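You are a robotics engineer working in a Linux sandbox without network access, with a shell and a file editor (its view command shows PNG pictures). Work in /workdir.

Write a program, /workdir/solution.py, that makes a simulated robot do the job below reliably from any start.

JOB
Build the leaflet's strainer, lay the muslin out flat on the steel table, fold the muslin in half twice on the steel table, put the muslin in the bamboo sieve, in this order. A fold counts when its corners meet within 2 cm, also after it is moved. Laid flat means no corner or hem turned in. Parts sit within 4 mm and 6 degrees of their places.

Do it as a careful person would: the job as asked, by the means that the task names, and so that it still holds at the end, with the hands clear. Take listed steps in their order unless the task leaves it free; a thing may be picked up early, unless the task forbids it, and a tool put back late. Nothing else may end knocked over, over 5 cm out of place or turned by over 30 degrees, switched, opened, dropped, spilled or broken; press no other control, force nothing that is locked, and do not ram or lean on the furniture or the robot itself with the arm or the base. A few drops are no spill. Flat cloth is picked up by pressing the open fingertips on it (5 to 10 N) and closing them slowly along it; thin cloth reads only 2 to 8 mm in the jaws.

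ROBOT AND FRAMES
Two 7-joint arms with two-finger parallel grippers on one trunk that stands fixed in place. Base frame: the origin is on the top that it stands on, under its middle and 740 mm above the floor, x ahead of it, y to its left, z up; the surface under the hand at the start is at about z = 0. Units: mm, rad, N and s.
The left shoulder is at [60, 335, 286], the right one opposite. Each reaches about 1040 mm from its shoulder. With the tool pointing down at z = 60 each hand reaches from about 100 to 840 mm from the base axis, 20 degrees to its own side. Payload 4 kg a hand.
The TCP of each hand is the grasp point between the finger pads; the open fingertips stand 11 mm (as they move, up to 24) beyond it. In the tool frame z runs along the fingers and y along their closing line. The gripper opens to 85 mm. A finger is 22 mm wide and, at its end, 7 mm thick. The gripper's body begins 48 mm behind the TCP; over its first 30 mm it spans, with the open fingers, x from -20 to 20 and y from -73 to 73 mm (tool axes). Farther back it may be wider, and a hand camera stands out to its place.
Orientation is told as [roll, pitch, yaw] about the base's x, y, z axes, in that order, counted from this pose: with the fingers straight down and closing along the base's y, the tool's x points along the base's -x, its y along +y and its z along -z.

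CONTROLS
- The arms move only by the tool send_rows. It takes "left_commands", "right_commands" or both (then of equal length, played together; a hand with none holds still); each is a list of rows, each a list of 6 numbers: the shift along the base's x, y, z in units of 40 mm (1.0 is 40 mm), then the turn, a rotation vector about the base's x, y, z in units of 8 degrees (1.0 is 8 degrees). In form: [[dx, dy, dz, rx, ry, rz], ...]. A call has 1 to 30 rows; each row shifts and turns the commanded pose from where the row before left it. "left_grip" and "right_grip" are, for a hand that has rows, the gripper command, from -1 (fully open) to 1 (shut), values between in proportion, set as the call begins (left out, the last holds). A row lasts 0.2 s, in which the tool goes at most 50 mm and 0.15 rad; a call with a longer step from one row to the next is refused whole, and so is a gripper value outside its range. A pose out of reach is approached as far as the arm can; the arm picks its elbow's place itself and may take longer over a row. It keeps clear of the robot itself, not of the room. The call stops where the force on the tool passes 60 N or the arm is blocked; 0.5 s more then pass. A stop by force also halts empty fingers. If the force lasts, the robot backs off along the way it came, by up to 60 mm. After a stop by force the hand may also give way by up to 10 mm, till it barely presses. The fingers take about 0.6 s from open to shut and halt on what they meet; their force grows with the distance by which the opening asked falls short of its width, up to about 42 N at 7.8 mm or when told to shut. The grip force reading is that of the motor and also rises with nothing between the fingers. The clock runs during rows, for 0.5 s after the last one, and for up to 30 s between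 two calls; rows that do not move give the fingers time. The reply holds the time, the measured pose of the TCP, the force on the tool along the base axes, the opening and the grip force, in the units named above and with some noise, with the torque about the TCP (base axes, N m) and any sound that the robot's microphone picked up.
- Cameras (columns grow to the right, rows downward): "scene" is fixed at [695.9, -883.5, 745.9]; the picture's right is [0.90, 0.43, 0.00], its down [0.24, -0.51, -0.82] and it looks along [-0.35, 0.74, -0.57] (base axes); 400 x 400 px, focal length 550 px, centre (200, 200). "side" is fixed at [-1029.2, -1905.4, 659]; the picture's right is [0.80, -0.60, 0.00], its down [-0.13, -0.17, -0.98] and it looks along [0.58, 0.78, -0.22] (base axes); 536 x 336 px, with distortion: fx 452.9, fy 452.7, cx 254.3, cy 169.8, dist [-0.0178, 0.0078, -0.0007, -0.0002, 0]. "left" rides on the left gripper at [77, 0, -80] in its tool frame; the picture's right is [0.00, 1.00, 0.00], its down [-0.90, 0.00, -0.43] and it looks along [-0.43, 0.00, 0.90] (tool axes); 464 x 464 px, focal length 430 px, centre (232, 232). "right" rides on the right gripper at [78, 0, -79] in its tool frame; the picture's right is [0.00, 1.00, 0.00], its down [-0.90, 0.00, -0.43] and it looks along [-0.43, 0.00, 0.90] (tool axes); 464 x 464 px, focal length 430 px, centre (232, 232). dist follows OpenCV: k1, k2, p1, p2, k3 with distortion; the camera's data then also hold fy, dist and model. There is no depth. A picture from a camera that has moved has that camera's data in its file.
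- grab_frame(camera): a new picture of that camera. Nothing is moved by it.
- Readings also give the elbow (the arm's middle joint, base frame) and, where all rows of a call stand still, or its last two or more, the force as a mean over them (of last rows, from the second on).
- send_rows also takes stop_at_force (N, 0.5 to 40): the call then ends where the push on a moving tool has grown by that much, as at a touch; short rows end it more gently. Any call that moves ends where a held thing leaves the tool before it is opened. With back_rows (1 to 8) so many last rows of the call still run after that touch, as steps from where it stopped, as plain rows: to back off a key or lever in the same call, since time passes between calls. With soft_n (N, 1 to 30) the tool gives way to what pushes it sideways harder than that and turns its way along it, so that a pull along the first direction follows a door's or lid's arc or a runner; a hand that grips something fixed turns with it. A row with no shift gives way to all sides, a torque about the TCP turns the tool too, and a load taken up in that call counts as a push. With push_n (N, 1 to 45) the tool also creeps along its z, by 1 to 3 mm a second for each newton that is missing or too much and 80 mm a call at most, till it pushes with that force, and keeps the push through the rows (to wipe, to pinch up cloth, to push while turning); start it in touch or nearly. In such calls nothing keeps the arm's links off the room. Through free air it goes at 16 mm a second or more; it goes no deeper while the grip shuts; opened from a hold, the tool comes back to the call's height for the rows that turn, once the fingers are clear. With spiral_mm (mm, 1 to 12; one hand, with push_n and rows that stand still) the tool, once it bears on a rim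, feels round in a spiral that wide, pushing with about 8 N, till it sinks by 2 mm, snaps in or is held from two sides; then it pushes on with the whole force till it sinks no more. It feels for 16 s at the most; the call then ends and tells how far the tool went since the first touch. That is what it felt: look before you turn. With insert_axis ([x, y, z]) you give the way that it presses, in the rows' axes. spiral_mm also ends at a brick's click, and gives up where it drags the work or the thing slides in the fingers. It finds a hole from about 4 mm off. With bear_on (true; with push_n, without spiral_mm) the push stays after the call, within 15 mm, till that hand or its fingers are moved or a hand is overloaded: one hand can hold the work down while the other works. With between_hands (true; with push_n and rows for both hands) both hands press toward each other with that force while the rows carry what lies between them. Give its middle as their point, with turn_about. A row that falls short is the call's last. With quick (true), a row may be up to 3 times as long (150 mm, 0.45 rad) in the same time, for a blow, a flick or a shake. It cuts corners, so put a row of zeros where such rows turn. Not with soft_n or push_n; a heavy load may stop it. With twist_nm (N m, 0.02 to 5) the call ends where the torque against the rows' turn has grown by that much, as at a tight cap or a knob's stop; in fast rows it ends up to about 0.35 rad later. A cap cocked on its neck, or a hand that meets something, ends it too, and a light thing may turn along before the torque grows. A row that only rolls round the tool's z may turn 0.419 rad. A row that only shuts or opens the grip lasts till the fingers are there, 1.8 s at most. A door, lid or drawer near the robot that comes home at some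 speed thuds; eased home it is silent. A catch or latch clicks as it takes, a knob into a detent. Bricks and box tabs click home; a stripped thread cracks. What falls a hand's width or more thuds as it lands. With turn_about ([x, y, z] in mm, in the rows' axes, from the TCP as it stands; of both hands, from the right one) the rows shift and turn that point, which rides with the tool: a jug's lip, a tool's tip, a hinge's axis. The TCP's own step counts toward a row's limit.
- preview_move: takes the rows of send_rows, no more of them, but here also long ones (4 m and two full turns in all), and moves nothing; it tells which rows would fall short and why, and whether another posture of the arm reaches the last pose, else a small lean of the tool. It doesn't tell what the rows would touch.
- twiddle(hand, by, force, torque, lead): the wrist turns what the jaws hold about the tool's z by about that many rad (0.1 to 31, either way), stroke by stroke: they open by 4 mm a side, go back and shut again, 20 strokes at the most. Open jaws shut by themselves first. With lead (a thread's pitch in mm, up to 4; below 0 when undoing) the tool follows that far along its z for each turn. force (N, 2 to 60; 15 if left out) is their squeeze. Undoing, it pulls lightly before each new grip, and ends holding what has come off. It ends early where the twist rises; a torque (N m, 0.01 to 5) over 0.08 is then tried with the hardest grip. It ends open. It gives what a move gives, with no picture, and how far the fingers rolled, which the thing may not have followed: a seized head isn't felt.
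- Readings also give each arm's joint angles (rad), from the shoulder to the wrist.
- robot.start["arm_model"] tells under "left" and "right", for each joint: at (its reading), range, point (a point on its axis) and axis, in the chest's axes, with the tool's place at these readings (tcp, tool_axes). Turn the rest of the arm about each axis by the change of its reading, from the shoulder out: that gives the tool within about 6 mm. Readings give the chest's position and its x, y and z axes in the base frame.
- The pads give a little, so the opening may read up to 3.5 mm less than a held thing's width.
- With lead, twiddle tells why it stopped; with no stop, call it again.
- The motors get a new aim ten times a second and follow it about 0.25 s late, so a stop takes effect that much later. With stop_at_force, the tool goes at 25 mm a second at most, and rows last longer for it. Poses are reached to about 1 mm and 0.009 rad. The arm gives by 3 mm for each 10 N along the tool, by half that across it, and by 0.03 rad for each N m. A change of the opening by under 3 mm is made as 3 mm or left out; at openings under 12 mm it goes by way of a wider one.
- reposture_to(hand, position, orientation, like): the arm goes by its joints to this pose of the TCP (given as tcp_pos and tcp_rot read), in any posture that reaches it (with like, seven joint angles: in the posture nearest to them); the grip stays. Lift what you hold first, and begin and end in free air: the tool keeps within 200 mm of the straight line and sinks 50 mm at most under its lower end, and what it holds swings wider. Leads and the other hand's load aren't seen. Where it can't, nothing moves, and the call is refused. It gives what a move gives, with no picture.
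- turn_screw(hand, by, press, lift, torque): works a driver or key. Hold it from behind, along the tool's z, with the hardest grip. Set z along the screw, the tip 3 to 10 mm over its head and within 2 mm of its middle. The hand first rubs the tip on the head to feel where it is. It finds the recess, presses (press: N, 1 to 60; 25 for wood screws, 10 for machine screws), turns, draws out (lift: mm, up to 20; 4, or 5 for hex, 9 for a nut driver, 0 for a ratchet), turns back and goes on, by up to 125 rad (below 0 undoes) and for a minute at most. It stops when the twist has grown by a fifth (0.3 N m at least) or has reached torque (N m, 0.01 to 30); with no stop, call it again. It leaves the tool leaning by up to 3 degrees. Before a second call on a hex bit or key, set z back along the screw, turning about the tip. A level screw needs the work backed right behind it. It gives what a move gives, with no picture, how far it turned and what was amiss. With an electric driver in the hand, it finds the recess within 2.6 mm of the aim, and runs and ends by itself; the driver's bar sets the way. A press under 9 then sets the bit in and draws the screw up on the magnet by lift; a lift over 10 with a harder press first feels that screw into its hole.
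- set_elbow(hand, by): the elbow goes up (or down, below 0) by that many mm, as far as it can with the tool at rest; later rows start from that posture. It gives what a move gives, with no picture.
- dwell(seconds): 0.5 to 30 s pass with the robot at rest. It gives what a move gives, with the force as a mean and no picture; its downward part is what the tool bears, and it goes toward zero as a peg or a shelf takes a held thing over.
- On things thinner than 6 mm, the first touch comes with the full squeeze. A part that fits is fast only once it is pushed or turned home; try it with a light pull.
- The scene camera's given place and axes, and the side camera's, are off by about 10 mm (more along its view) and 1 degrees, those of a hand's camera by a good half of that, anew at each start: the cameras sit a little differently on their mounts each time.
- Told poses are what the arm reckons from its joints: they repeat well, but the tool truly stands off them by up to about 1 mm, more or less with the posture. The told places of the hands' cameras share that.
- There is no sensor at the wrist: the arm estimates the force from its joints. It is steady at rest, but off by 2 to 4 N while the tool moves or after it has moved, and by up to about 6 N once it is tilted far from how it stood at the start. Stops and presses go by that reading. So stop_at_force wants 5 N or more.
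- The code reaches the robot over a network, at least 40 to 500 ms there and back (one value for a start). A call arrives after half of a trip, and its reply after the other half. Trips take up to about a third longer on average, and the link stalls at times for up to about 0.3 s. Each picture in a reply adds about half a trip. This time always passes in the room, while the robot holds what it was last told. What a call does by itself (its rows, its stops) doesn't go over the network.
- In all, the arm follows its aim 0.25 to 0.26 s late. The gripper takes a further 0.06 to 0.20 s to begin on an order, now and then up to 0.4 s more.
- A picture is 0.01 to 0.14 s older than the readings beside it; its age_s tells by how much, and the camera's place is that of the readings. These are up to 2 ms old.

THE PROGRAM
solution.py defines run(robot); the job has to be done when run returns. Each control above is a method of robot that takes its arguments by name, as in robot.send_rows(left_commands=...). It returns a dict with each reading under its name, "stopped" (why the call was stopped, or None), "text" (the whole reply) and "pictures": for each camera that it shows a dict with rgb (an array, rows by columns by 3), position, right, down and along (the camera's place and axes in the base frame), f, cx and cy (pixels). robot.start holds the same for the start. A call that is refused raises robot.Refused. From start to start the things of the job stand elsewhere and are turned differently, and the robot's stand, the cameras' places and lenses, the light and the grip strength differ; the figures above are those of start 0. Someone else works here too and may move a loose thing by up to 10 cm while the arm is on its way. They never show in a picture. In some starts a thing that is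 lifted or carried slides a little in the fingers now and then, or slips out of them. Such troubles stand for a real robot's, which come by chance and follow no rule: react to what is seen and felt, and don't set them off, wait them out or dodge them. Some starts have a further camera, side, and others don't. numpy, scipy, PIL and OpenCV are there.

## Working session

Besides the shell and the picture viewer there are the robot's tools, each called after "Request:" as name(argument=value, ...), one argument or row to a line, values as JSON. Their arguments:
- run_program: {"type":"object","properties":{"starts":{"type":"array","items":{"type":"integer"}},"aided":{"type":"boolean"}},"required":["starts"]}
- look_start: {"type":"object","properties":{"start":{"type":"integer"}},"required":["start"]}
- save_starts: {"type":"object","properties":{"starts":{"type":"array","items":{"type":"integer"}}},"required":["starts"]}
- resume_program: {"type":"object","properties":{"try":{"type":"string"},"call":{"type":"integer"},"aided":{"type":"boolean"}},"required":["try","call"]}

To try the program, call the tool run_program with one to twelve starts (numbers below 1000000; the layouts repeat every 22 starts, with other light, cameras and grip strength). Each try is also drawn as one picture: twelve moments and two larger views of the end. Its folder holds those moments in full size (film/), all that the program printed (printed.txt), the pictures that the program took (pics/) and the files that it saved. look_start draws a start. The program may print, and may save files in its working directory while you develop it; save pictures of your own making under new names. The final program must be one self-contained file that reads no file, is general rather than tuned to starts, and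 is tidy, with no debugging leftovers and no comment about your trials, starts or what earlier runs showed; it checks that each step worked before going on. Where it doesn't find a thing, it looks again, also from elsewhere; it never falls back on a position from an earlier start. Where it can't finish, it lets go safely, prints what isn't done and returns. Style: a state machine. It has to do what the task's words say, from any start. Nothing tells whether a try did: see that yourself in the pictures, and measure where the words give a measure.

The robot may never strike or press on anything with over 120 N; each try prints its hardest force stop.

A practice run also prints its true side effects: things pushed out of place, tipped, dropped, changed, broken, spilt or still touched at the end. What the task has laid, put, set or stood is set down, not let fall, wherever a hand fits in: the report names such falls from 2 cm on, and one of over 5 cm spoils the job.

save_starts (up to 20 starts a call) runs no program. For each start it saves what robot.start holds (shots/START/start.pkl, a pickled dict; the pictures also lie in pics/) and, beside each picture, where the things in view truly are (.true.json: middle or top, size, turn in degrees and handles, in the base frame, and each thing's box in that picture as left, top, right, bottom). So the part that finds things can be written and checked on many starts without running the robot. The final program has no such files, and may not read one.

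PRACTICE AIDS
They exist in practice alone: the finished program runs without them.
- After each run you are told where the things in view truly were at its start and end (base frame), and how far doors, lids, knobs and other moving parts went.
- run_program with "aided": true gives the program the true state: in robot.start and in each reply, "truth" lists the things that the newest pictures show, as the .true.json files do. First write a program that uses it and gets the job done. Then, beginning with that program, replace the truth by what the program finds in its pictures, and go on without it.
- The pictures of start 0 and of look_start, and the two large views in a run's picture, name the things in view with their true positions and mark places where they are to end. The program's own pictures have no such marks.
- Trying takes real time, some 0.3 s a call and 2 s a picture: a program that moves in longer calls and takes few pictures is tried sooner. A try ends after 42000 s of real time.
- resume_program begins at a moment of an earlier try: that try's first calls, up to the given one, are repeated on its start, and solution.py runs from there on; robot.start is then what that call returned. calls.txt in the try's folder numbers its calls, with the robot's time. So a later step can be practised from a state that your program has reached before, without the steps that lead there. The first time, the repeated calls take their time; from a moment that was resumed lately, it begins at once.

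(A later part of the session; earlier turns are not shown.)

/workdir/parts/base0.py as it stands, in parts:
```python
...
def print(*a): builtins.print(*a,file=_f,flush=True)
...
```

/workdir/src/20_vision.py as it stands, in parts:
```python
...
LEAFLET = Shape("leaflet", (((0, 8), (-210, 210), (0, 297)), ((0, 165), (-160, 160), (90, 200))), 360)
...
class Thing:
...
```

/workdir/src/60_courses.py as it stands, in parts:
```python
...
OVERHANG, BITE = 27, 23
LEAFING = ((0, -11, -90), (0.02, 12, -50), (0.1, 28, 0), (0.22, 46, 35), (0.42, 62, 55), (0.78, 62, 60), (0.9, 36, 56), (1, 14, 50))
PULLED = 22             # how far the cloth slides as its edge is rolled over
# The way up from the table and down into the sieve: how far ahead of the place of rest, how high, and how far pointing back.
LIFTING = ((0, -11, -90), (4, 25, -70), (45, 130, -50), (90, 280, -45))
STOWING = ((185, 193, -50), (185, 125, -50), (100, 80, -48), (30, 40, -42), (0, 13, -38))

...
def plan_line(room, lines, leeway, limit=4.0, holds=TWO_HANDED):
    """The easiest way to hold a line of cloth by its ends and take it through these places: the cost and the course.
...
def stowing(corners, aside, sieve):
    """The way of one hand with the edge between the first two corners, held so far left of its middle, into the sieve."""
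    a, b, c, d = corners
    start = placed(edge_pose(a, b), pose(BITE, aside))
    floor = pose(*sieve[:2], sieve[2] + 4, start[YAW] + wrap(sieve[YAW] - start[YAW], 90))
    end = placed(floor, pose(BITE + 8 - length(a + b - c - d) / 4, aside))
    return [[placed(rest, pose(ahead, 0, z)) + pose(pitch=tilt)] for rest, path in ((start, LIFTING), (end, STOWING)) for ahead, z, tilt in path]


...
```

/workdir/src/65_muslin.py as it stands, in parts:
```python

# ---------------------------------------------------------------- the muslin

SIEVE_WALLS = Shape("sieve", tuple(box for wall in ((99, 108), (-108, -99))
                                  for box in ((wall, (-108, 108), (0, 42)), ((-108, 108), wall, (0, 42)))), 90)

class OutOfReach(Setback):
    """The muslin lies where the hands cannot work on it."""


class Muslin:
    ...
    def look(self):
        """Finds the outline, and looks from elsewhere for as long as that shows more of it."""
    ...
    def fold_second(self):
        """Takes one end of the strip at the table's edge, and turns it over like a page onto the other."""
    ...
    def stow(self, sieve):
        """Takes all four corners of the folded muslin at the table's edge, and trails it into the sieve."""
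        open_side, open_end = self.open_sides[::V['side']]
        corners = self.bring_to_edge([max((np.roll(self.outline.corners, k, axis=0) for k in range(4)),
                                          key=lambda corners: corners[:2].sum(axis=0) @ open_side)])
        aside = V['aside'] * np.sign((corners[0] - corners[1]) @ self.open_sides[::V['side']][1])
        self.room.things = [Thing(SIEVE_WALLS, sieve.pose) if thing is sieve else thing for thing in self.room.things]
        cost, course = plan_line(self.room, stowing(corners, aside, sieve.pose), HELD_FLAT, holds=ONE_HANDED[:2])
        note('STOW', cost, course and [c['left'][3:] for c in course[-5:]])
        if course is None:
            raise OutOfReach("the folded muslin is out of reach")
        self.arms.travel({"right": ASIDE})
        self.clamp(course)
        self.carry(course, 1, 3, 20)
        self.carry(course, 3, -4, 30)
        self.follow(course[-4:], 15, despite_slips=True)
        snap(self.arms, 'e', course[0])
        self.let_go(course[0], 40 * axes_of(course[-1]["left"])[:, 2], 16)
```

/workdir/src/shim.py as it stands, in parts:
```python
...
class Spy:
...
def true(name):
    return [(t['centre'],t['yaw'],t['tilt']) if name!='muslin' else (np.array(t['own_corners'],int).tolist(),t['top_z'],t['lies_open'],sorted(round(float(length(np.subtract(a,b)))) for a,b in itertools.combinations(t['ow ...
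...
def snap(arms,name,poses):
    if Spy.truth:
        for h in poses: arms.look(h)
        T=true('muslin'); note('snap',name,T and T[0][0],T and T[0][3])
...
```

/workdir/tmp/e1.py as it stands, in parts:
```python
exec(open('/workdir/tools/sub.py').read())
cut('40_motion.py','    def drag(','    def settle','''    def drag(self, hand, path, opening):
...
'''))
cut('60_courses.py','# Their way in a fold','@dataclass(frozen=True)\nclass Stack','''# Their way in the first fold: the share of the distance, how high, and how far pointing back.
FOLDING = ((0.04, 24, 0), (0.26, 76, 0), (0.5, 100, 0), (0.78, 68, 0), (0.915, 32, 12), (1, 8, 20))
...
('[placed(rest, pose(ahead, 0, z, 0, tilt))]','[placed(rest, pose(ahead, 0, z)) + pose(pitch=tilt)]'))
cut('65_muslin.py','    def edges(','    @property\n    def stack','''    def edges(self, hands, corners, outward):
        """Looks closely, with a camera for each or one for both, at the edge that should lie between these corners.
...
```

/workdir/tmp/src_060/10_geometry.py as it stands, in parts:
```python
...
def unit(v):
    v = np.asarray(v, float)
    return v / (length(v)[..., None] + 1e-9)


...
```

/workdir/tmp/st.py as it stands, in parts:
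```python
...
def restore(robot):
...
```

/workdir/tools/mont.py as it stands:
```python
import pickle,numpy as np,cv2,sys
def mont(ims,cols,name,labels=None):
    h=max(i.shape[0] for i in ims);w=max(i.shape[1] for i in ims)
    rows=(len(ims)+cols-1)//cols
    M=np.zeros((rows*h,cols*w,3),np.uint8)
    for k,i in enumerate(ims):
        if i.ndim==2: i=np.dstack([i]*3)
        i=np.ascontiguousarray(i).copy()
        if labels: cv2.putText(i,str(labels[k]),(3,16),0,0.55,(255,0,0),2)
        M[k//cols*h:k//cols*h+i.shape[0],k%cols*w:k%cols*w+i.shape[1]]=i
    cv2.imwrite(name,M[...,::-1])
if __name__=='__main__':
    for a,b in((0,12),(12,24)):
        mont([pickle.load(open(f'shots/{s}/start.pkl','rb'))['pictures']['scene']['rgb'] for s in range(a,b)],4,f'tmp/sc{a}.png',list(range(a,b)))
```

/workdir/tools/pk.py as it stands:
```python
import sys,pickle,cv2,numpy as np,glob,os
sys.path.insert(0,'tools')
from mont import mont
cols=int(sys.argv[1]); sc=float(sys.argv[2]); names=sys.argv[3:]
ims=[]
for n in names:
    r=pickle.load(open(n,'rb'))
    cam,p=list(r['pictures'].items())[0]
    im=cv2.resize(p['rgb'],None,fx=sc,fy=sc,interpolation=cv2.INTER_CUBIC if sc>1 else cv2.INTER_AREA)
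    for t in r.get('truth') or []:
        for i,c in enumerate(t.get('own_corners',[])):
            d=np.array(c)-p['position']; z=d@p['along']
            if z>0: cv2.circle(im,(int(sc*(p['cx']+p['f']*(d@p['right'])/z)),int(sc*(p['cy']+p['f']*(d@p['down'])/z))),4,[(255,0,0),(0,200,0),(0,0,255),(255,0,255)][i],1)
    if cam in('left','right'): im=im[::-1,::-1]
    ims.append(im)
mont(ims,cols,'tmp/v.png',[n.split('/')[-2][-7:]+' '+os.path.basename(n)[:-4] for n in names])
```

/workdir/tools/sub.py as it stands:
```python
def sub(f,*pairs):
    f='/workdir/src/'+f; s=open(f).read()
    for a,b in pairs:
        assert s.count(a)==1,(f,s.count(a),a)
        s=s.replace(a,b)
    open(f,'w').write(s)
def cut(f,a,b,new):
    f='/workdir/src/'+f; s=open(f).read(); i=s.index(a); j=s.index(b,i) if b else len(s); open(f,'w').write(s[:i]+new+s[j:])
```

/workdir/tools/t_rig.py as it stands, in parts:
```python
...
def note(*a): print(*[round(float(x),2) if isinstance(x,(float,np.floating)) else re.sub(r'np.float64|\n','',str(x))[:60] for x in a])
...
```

```bash
cd /workdir && cat > tools/x.sh <<'EOF'
#!/bin/bash
# x.sh COLS SCALE LAST [run]
cd /workdir; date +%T; d=$(ls -d runs/$4* | tail -1); grep "rel \|snap \|pinched\|FOLD \|STOW \|Error\|SETB\|LOOK\|UNREA\| ! \|hems\|END" $d/log.txt | sed -E 's/ t[0-9]+ r[0-9]+\]/]/; s/ +/ /g; s/, /,/g' | sed -E 's/^(.{100}).{40,}(.{160})$/\1...\2/'
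f=""; for n in $(grep "rel [^b]\|snap \|END" $d/log.txt | tail -${3:-20} | sed -E 's/^\[([0-9]+) .*/\1/'); do f="$f $(printf "$d/p%03d.pkl" $n)"; done; python3 tools/pk.py ${1:-4} ${2:-0.7} $f
EOF
tools/x.sh 4 0.7 8
```

```text
02:46:42
[3] LOOK 2 0.95 [308.8 310.5 313. 300.5] [10.1 7.4 10.4 5.8] [326.6 125.7] [([[321,340,10],[536,131,1],[324,-86,1],[112,123,1]],13.0,0.96,[298,300,301,303,424,426])]
[3] FOLD 0 [(2.02),(1.56),(0.08),(3.92)] [([227.6,-12. ,2. ]),([227.6,-6. ,2. ])] [([225.8,-12. ,-20. ]),([225.8,-6. ,-20. ])]
[6] hems [[(1.70),nan],[(3.20),nan]] [(0.39),(5.74)]
[6] rel b l0(-5,22,10) r3(-10,22,1)
[9] pinched [1.9,1.9]
[13] hems [[(0.20),(13.40)],[(0.50),(14.60)]] [(1.69),(-8.29)]
[13] rel m l0(-62,26,72) l1(33,24,2) r2(32,26,1) r3(-60,11,63)
[16] hems [[(-0.09),(12.80)],[(3.20),(11.90)]] [(-0.09),(-8.89)]
[16] rel m l0(-63,27,73) l1(24,25,2) r2(24,23,1) r3(-60,11,64)
[22] snap u [[525,138,16],[533,125,1],[326,-98,1],[309,-59,9]] [21,43,290,292,304,309]
[26] LOOK 2 0.48 [312.7 151.9 316. 153.8] [4.6 6.8 5.2 5.4] [374.6 65.2] [([[525,138,16],[533,125,1],[326,-98,1],[309,-59,9]],20.0,0.49,[21,43,290,292,304,309])]
[41] LOOK 2 0.49 [315.3 153.3 312.3 155.3] [1.8 5.9 6.1 3.9] [375.8 63.3] [([[535,130,12],[537,121,1],[321,-104,1],[319,-95,17]],20.0,0.5,[14,18,307,312,312,317])]
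[43] ! reposture_to []
[49] FOLD 1 0.07 [[486.6 428. ] [333.4 426. ] [332.4 113.7] [487.6 112.7]]
[54] pinched [1.9] [-2.3 2.4 6.2]
[55] snap c [[484,425,9],[489,419,-4],[487,110,1],[480,115,17]] [15,18,305,309,310,315]
[58] hems [[(26.60),nan],[(26.30),nan]] [(1.09),(-0.79)]
[58] rel m l2(48,-77,1) l3(43,-70,17)
[64] snap u [[440,124,4],[469,120,4],[487,105,1],[482,110,15]] [16,20,24,29,46,51]
[67] ! reposture_to []
[69] LOOK 2 0.24 [153.3 157.1 156.9 155.5] [0.5 2.5 2.6 1.3] [410.7 185.1] [([[440,124,4],[469,120,4],[487,105,1],[482,110,15]],22.0,0.26,[16,20,24,29,46,51])]
[72] ! reposture_to []
[82] STOW 1.5 [([179.6,0. ,56. ]),([179.6,0. ,56. ]),([179.6,0. ,54. ]),([179.6,0. ,36. ]),([179.6,0. ,8. ])]
[88] pinched [3.1] [-1.2 1.1 5.2]
[89] snap c [[477,403,3],[471,429,11],[478,407,-16],[481,428,5]] [12,19,25,28,30,36]
[94] snap e [[407,-322,101],[398,-340,126],[401,-300,98],[412,-327,123]] [19,23,23,32,38,49]
[97] snap u [[408,-316,90],[405,-303,111],[407,-289,88],[412,-295,103]] [13,17,25,25,27,27]
[101] END 0.99 0.0 [([[408,-316,90],[405,-303,111],[407,-289,88],[412,-295,103]],117.0,0.23,[13,17,25,25,27,27])]
```

View /workdir/tmp/v.png

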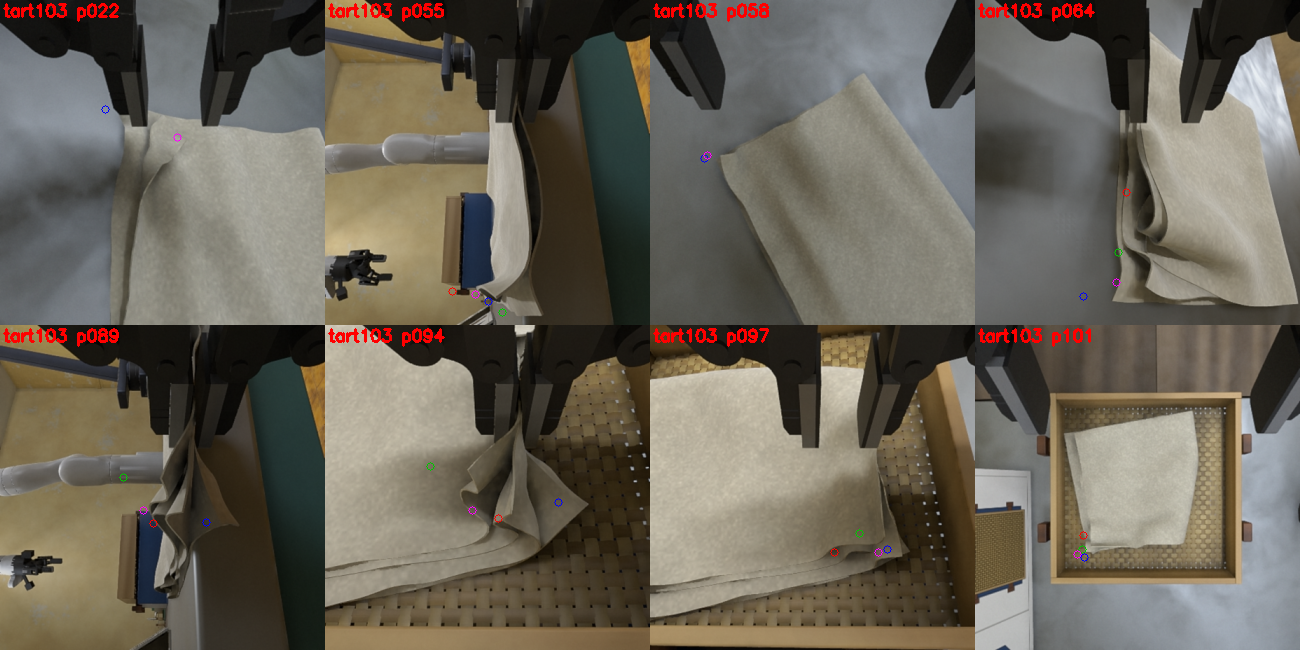

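```bash
cd /workdir && python3 - <<'EOF'
exec(open('/workdir/tools/sub.py').read())
cut('60_courses.py','LEAFING = ','# The way up from','''LEAFING = ((0, -11, -90), (0.02, 12, -66), (0.14, 44, -36), (0.3, 84, -10), (0.46, 104, 6), (0.62, 96, 18), (0.78, 62, 30), (0.9, 36, 42), (1, 14, 52))
PULLED = 10             # how far the cloth slides as its edge is lifted
''')
sub('60_courses.py',('(100, 80, -48), (30, 40, -42), (0, 13, -38))','(90, 80, -48), (25, 44, -44), (0, 22, -40))'),('((185, 193, -50), (185, 125, -50)','((170, 193, -50), (170, 125, -50)'),('BITE + 8 -','BITE + 20 -'))
cut('65_muslin.py','SIEVE_WALLS = ','class OutOfReach','')
sub('65_muslin.py',('''        self.room.things = [Thing(SIEVE_WALLS, sieve.pose) if thing is sieve else thing for thing in self.room.things]
        cost, course = plan_line(self.room, stowing''','''        room = copy.copy(self.room)
        room.things = [thing for thing in room.things if thing.shape is LEAFLET]
        cost, course = plan_line(room, stowing'''),('the muslin\n\nclass Out','the muslin\n\nclass Out'))
EOF
python3 tools/st.py 049_start103:145 067_start103:186; cat > tmp/r.py <<'EOF'
def run(robot):
  try:
    job=restore(Spy(robot)); M=job.muslin; M.look(); C=np.array(true('muslin')[0][0])[:,:2]; M.open_sides=[unit(C.mean(axis=0)-M.place)]
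    f=M.carry
    def carry(course,a,b,s):
        for k in range(a,b%len(course)): f(course,k,k+1,s); snap(M.arms,f'w{k}',course[0])
    M.carry=carry; M.fold_second(); M.look()
  except Exception as e: note(traceback.format_exc()); print('EXC',e)
EOF
tools/mk.sh tmp/st.py tmp/r.py
```

```text
(no output)
```

Request:
resume_program(
  try="067_start103",
  call=186,
  aided=true,
)

```text
start 103: the program ran to its end; ended at 541 s after 40 calls; force stops 0; side effects: none; picture: runs/068_start103/film.png
truly, at the start (base frame, mm): sieve batten middle [442.0, 260.0, 13.0], turned -86.0 degrees; sieve batten middle [590.0, 158.0, 13.0], turned -50.0 degrees; bamboo sieve middle [269.0, 189.0, 21.0], turned 75.0 degrees; muslin middle [382.0, -80.0, 14.0], its own corners [[494.0, -103.0, 1.0], [461.0, -7.0, 1.0], [313.0, -92.0, 1.0], [300.0, -174.0, 1.0]], 26% lying open; steel table top [320.0, -54.0, 0.0], turned 90.0 degrees; bamboo sieve top [269.0, 189.0, 4.0], turned -105.0 degrees; light switch rocker middle [734.0, 150.0, 453.0], turned to 7.0 degrees (shut -7.0, open 7.0); strainer leaflet middle [610.0, -188.0, 133.0], turned -90.0 degrees; blue syrup pan middle [340.0, -370.0, 38.0], turned 0.0 degrees
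truly, at the end (base frame, mm): sieve batten middle [341.0, -426.0, 79.0], turned 0.0 degrees; sieve batten middle [342.0, -316.0, 79.0], turned 0.0 degrees; bamboo sieve middle [340.0, -371.0, 104.0], turned 90.0 degrees; muslin middle [412.0, 226.0, 5.0], its own corners [[487.0, 154.0, 16.0], [422.0, 210.0, 8.0], [485.0, 147.0, 1.0], [482.0, 152.0, 8.0]], 26% lying open; steel table top [320.0, -54.0, 0.0], turned 90.0 degrees; light switch rocker middle [734.0, 150.0, 453.0], turned to 7.0 degrees (shut -7.0, open 7.0); strainer leaflet middle [610.0, -188.0, 133.0], turned -90.0 degrees
truly, parts that move: light switch rocker turns from -7 (shut) to 7 (open) degrees: 7 at the start, 7 to 7 on the way, 7 at the end
```

```bash
cd /workdir && tools/x.sh 5 0.6 9
```

```text
02:56:38
[3] LOOK 2 0.48 [315.7 153.1 310.7 154.7] [2.2 4. 7.4 3.4] [376. 62.8] [([[535,130,12],[537,121,1],[321,-104,1],[319,-95,17]],20.0,0.5,[14,18,307,312,312,317])]
[5] ! reposture_to []
[11] FOLD 1 0.07 [[486.5 428.1] [333.5 425.9] [332.7 115.2] [487.3 112.4]]
[16] pinched [1.9] [ 0. 0.7 -0.6]
[17] snap c [[459,433,-43],[468,416,-46],[485,148,1],[476,155,17]] [19,20,269,273,285,290]
[19] snap w1 [[442,442,-14],[450,419,-31],[485,148,1],[476,155,17]] [20,30,270,275,291,298]
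[21] snap w2 [[460,405,29],[427,416,12],[485,148,1],[476,155,17]] [20,39,251,260,266,274]
[23] hems [[(-24.39),nan],[(-24.69),nan]] [(-1.89),(-1.69)]
[23] rel m l2(-3,-74,1) l3(-9,-65,17)
[26] snap w3 [[464,367,85],[418,362,50],[485,148,1],[476,155,17]] [20,58,217,223,230,235]
[28] snap w4 [[477,336,111],[418,340,71],[485,148,1],[476,155,17]] [20,71,201,204,215,218]
[30] snap w5 [[479,232,96],[425,302,69],[485,148,1],[476,155,17]] [20,92,110,127,164,179]
[32] snap w6 [[475,188,54],[420,259,37],[485,148,1],[476,155,17]] [20,50,67,91,120,134]
[36] snap u [[487,154,16],[422,210,8],[485,147,1],[482,152,8]] [9,10,17,83,86,89]
[40] LOOK 2 0.24 [155.6 150.6 156.6 159.3] [5.9 3.4 2.1 2.8] [409.8 225.2] [([[487,154,16],[422,210,8],[485,147,1],[482,152,8]],22.0,0.26,[9,10,17,83,86,89])]
```

View /workdir/tmp/v.png

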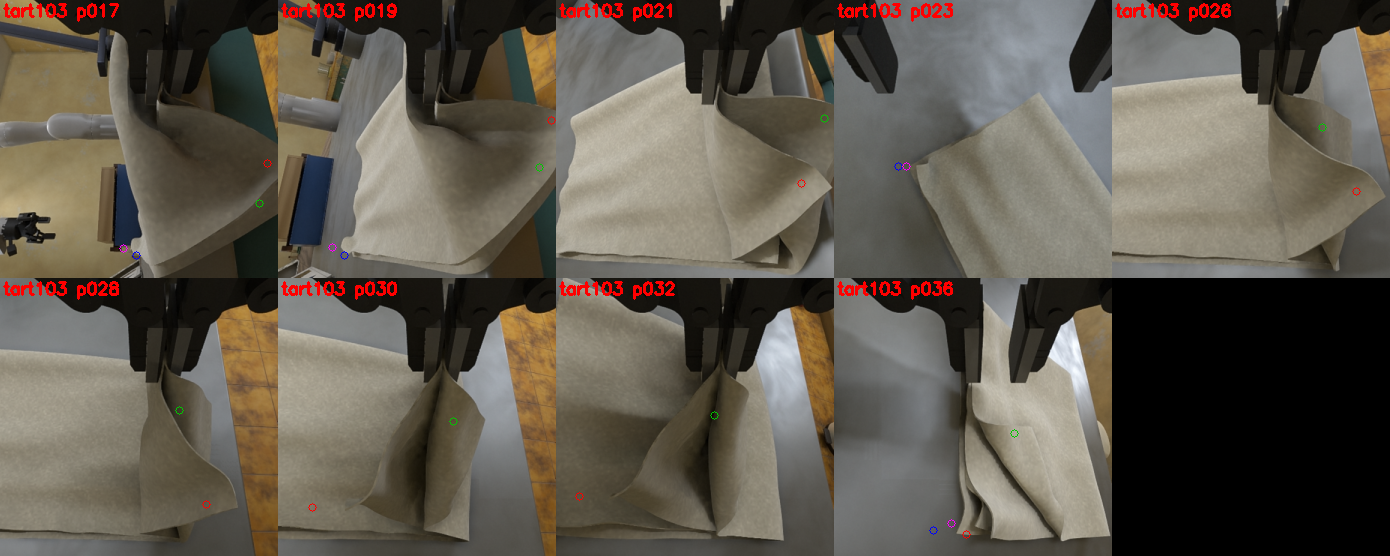

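```bash
cd /workdir; wc -l src/*; cat src/60_courses.py
```

```text
   107 src/10_geometry.py
   320 src/20_vision.py
   135 src/30_outline.py
   346 src/40_motion.py
   304 src/50_strainer.py
   285 src/60_courses.py
   377 src/65_muslin.py
   140 src/70_job.py
    43 src/shim.py
  2057 total


# ---------------------------------------------------------------- courses for the muslin

HEM, HALF = 315, 151   # the muslin's side, and its width once folded

# The fingertips' way down with hanging cloth: how far beyond the middle of its place, how high, and how far pointing back.
LAYING = ((-234, 330, 0), (-69, 150, 0), (92, 34, 20), (136, 8, 20))
# Their way in the first fold: the share of the distance, how high, and how far pointing back.
FOLDING = ((0.04, 24, 0), (0.26, 76, 0), (0.5, 100, 0), (0.78, 68, 0), (0.915, 32, 12), (1, 8, 20))
DRAWN, SHORT = 15, 16   # how far a pinch draws the cloth in, and how far that way stops short: a crease does not roll back

# Folded cloth is slid over the table's edge and taken there by its faces, with a level hand.
OVERHANG, BITE = 27, 23
LEAFING = ((0, -11, -90), (0.02, 12, -66), (0.14, 44, -36), (0.3, 84, -10), (0.46, 104, 6), (0.62, 96, 18), (0.78, 62, 30), (0.9, 36, 42), (1, 14, 52))
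PULLED = 10             # how far the cloth slides as its edge is lifted
# The way up from the table and down into the sieve: how far ahead of the place of rest, how high, and how far pointing back.
LIFTING = ((0, -11, -90), (4, 25, -70), (45, 130, -50), (90, 280, -45))
STOWING = ((170, 193, -50), (170, 125, -50), (90, 80, -48), (25, 44, -44), (0, 22, -40))


@dataclass(frozen=True)
class Stack:
    """How to handle the muslin with so many layers."""
    size: tuple
    opening: float   # of the fingers before a pinch
    depth: float     # how far inside an edge the middle between them comes down
    inset: float     # and how far from that edge's ends
    lean: float      # that lets both fingertips bear
    skim: float      # the height at which a fingertip passes just over it
    flap: float      # how far its edge, once smoothed, lies beyond the place where it was let go


STACKS = (Stack((HEM, HEM), 35, 8.5, 28, 2, 2.5, 20),
          Stack((HEM, 152), 39, 10.5, 24, 3, 4.5, 24),
          Stack((152, 152), 41, 9, 20, 4, 8, 25))


def span_of(poses):
    """From the right hand's fingertips to the left hand's."""
    return fingertips(poses["left"]) - fingertips(poses["right"])


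def widened(poses, span):
    """The two hands' poses, with their fingertips so far apart."""
    way = span_of(poses)
    return {hand: p + pose(*SIDE[hand] * unit(way) * (span - length(way)) / 2) for hand, p in poses.items()}


def moved(poses, way, distances):
    """The hands' poses, each moved so far along this way."""
    return {hand: p + pose(*distance * way) for (hand, p), distance in zip(poses.items(), np.broadcast_to(distances, len(poses)))}


def raised(poses, z):
    return {hand: p + pose(z=z) for hand, p in poses.items()}


@dataclass(frozen=True)
class Leeway:
    """How freely the hands may lean from their ideal poses."""
    give: tuple = (45, 45, 35)         # the yaw, pitch and roll that cost as much as a pose at the limit
    first: tuple = (YAW, PITCH, ROLL)  # the angles that may change at the first pose
    then: tuple = None                 # the give after that, if the hands should keep to their first lean


AT_A_TIP = Leeway(first=(YAW, PITCH))
AT_AN_EDGE = Leeway((22, 40, 35), (PITCH,))
IN_A_FOLD = Leeway((22, 40, 35), (PITCH,), (15, 15, 35))
IN_A_STROKE = Leeway((45, 25, 35))
IN_A_SLIDE = Leeway((1, 40, 1), (PITCH,), (1, 1, 1))
HELD_FLAT = Leeway((8, 8, 30), ())


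def plan_course(room, stations, limit=np.inf, leeway=Leeway()):
    """Leans the hands to suit, at each of these poses of their fingertips. Gives the cost and the hands' poses."""
    def leaning(station, leans):
        return {hand: holding(tip + lean) for (hand, tip), lean in zip(station.items(), leans)}

    hands = list(stations[0])
    leans = usual = np.zeros((len(hands), 6))
    give, worst, course = leeway.give, 0.0, []
    for station in stations:
        suited = [station] + stations[-1:] * bool(leeway.then and not course)

        def cost(leans, before=leans):
            return (max(awkwardness(room, leaning(each, leans)) for each in suited)
                    + ((np.vstack([leans - usual, leans - before])[:, 3:] / give) ** 2).sum() / 3)

        changes = [way * change.reshape(-1, 6) for j, change in enumerate(np.eye(leans.size)) for way in (6, -6)
                   if j % 6 in ((YAW, PITCH, ROLL) if course else leeway.first)]
        least, improving = cost(leans), True
        while improving and least > 0.02:
            improving = False
            for change in changes:
                while (value := cost(leans + change)) < least - 0.003:
                    least, leans, improving = value, leans + change, True
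        if len(suited) > 1:
            usual, give = leans, leeway.then
        course.append(leaning(station, leans))
        on_the_way = zip(*(between(course[-2:][0][hand], course[-1][hand], 4) for hand in hands))
        worst = max(worst, least, *(awkwardness(room, dict(zip(hands, pair))) for pair in on_the_way))
        if worst > limit:
            return np.inf, None
    return worst, course


# Which hand takes the left end of a line of cloth, and how each is turned to it.
TWO_HANDED = list(itertools.product((HANDS, HANDS[::-1]), itertools.product((90, 270), repeat=2)))
ONE_HANDED = [([hand], [yaw]) for hand in HANDS for yaw in (90, 270)]


def line(middle, span, splay=0.0):
    """The poses of the left and the right end of a line that lies across this pose, each so far turned outward."""
    return [placed(middle, pose(0, side * span / 2, 0, side * splay)) for side in (1, -1)]


def plan_line(room, lines, leeway, limit=4.0, holds=TWO_HANDED):
    """The easiest way to hold a line of cloth by its ends and take it through these places: the cost and the course.

    Each place is given as the poses of the line's left and right end.
    """
    best = np.inf, None
    for hold in holds:
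        stations = [{} for _ in lines]
        for ends, hand, yaw in zip(zip(*lines), *hold):
            tips = [placed(end, pose(yaw=yaw)) for end in ends]
            for station, tip in zip(stations, tips):
                station[hand] = tip + unwound(hand, tips[0]) - tips[0]
        cost, course = plan_course(room, stations, min(limit, best[0]), leeway)
        if course:
            best = cost, course
    return best


def edge_pose(left, right):
    """The pose midway between two points that has them to its left and its right."""
    return pose(*(left + right)[:2] / 2, 0, heading(left - right) - 90)


@dataclass
class Grasp:
    """Two places for pinching the muslin, in anticlockwise order, each as a pose that points out of the cloth."""
    places: list
    splay: float   # how far they are turned away from each other once the hem between them is straight
    span: float    # how far apart they are then

    @property
    def leeway(self):
        return AT_A_TIP if self.splay else AT_AN_EDGE


def grasp_tips(a, b, inset):
    return Grasp([pose(*tip.place - inset * tip.outward, 0, heading(tip.outward)) for tip in (a, b)], 45, HEM - 28)


def grasp_hem(points):
    """Pinches square on a hem that runs through these points, near its ends."""
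    stack, places = STACKS[0], []
    for run, side in ((points, -1), (points[::-1], 1)):
        near, place, far = (run[(length(run - run[0]) > stack.inset + more).argmax()] for more in (-10, 0, 25))
        outward = side * across(unit(far - near))
        places.append(pose(*place - stack.depth * outward, 0, heading(outward), stack.lean))
    return Grasp(places, 0, HEM - 2 * stack.inset)


def edge_grip(a, b, stack):
    """Where to pinch the edge from a to b: the pose midway between the hands, pointing inward, their span, and their line."""
    middle, span = placed(edge_pose(a, b), pose(stack.depth)), length(a - b) - 2 * stack.inset
    return middle, span, line(middle - pose(pitch=stack.lean), span)


def arc(start, end, path):
    way = pose(*(end - start)[:3], wrap(end[YAW] - start[YAW]))
    return [start + share * way + pose(z=z, pitch=tilt) for share, z, tilt in path]


def folding(corners):
    """The way of two hands with the first two corners over to the other two."""
    a, b, c, d = corners
    start, span, grip = edge_grip(a, b, STACKS[0])
    return [grip] + [line(p, span) for p in arc(start, placed(edge_pose(d, c), pose(-STACKS[0].flap - DRAWN - SHORT)), FOLDING)]


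def leafing(corners):
    """The same for one hand that takes the edge between them flat."""
    a, b, c, d = corners
    return [[p] for p in arc(placed(edge_pose(a, b), pose(BITE)), placed(edge_pose(d, c), pose(-BITE - PULLED)), LEAFING)]


def slides_to_edge(room, corners):
    """Ways for the cloth's middle after which its first two corners jut over the table's left edge, each with its cost."""
    way = corners[2:].mean(axis=0) - corners[:2].mean(axis=0)
    start, turn = pose(*corners.mean(axis=0), 0, heading(way)), wrap(-90 - heading(way))
    rim = to_local(start, at_height(np.vstack([between(corners[k - 1], corners[k], 6) for k in range(4)]), 5))
    for x, early in itertools.product((330, 370, 410), (1, 0.5, 0)):
        goal = pose(x, room.left_edge + OVERHANG - length(way) / 2, 0, start[YAW] + turn)
        path = [start, goal - pose(0, 50, 0, (1 - early) * turn), goal]
        free = min(room.distances(to_base(p, rim)).min() for a, b in zip(path, path[1:]) for p in between(a, b, 6))
        yield (max(0, 40 - free) / 25) ** 2 + (1 - early) / 10, path


def halved(corners):
    """The corners once the first two lie on the other two, beginning with the crease's ends."""
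    a, b, c, d = corners
    return np.array([(a + d) / 2, (b + c) / 2, c, d])


def stowing(corners, aside, sieve):
    """The way of one hand with the edge between the first two corners, held so far left of its middle, into the sieve."""
    a, b, c, d = corners
    start = placed(edge_pose(a, b), pose(BITE, aside))
    floor = pose(*sieve[:2], sieve[2] + 4, start[YAW] + wrap(sieve[YAW] - start[YAW], 90))
    end = placed(floor, pose(BITE + 20 - length(a + b - c - d) / 4, aside))
    return [[placed(rest, pose(ahead, 0, z)) + pose(pitch=tilt)] for rest, path in ((start, LIFTING), (end, STOWING)) for ahead, z, tilt in path]


def trailing(start, middle, angle):
    """The way of a line of cloth up till it hangs free, over to a lane and down into it."""
    lane = pose(*middle, 0, start[YAW] + wrap(angle - start[YAW]))
    down = [placed(lane, pose(ahead, 0, z, 0, tilt)) for ahead, z, tilt in LAYING]
    up = start + pose(z=down[0][2])
    return [up, *between(up, down[0], 1 + int(abs(lane[YAW] - start[YAW]) / 35)), *down[1:]]


def lanes_in(room):
    """For each direction of laying, the cost and the best place for the muslin's middle."""
    middles, half = Grid((220, -60), (460, 300), 10).points.reshape(-1, 2), HEM / 2
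    rim = half * np.array([p for p in itertools.product(np.linspace(-1, 1, 9), repeat=2) if 1 in np.abs(p)])
    corners = half * box_corners([(-1, 1)] * 2)
    lanes = []
    for angle in range(0, 360, 15):
        def laid(points):
            return middles[:, None] + points @ axes_of(pose(yaw=angle))[:2, :2].T

        def free(points, z):
            return room.distances(at_height(laid(points), z).reshape(-1, 3)).reshape(len(middles), -1)

        needs = ((free(rim, 10), 55, 45), (free(corners, 10), 70, 45), (free(rim, 160), 110, 55),
                 (free(rim - [90, 0], 10), 25, 65), (room.left_edge - laid(corners)[..., 1], 50, 35),
                 (length(laid(corners) - SHOULDER["left"][:2]), 230, 90))
        costs = sum((np.maximum(margin - distances.min(axis=1), 0) / scale) ** 2 for distances, margin, scale in needs)
        costs += (length(middles - [360, 0]) / 900) ** 2
        lanes.append((costs.min(), angle, middles[costs.argmin()]))
    return lanes


def folding_cost(room, angle, middle):
    """How hard it would be to fold the muslin in this lane towards the hem that was laid down last."""
    corners = to_base(pose(*middle, 0, angle), HEM / 2 * np.array([[-1, 1, 0], [-1, -1, 0], [1, -1, 0], [1, 1, 0]]))[:, :2]
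    return min(plan_line(room, folding(corners)[::3], IN_A_FOLD, 2.5)[0], 4) / 2


def shortfall(outline, stack):
    """By how much each of the outline's sides is too short."""
    return np.maximum(np.tile(stack.size, 2) - outline.sides, 0)


def strokes_for(outline, stack, diagonal, handled):
    """Strokes (end, direction, length) out to each corner that is turned in, too near its neighbour or just handled."""
    corners, missing = outline.corners, shortfall(outline, stack)
    for k, dent in enumerate(outline.dents):
        hems, strokes = unit(corners[k] - corners[[(k + 1) % 4, k - 1]]), []
        for hem, other, short in zip(hems, hems[::-1], missing[[k, k - 1]]):
            if short > 16 or dent > 12 and not diagonal:
                strokes.append((corners[k] - max(14, dent) * other + (15 + short) * hem, hem, min(2 * (dent + short) + 55, 150)))
        if diagonal and dent > 12 or handled[k] and not strokes:
            yield corners[k] + 8 * hems.sum(axis=0), unit(hems.sum(axis=0)), np.clip(2 * dent + 50, 75, 150)
        yield from strokes


def holds_for(corners, start, outward):
    """The best places for holding the cloth with these corners down against a stroke from this start."""
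    places = (start - back * outward + side * aside * across(outward)
              for aside in (0, 40, 70, 100) for back in (140, 180, 110, 85, 60, 35) for side in (1, -1)[:1 + bool(aside)]
              if np.hypot(back, aside) > 80)
    return [place for place in places if cv2.pointPolygonTest(np.float32(corners), place.tolist(), True) > 20][:5]


def hem_cost(outline, a, b):
    """Low where the outline between two tips looks like a whole hem between two corners."""
    span = length(b.place - a.place)
    bulge = (outline.stretch(a, b) - a.place) @ -across(unit(b.place - a.place))
    return (max(HEM - 10 - span, 4 * (span - HEM - 5), 0) / 100 + bulge.max() / 30 - bulge.min() / 100
            + sum(max(tip.angle - 92, (tip.angle - 92) / 6) for tip in (a, b)) / 40)
```

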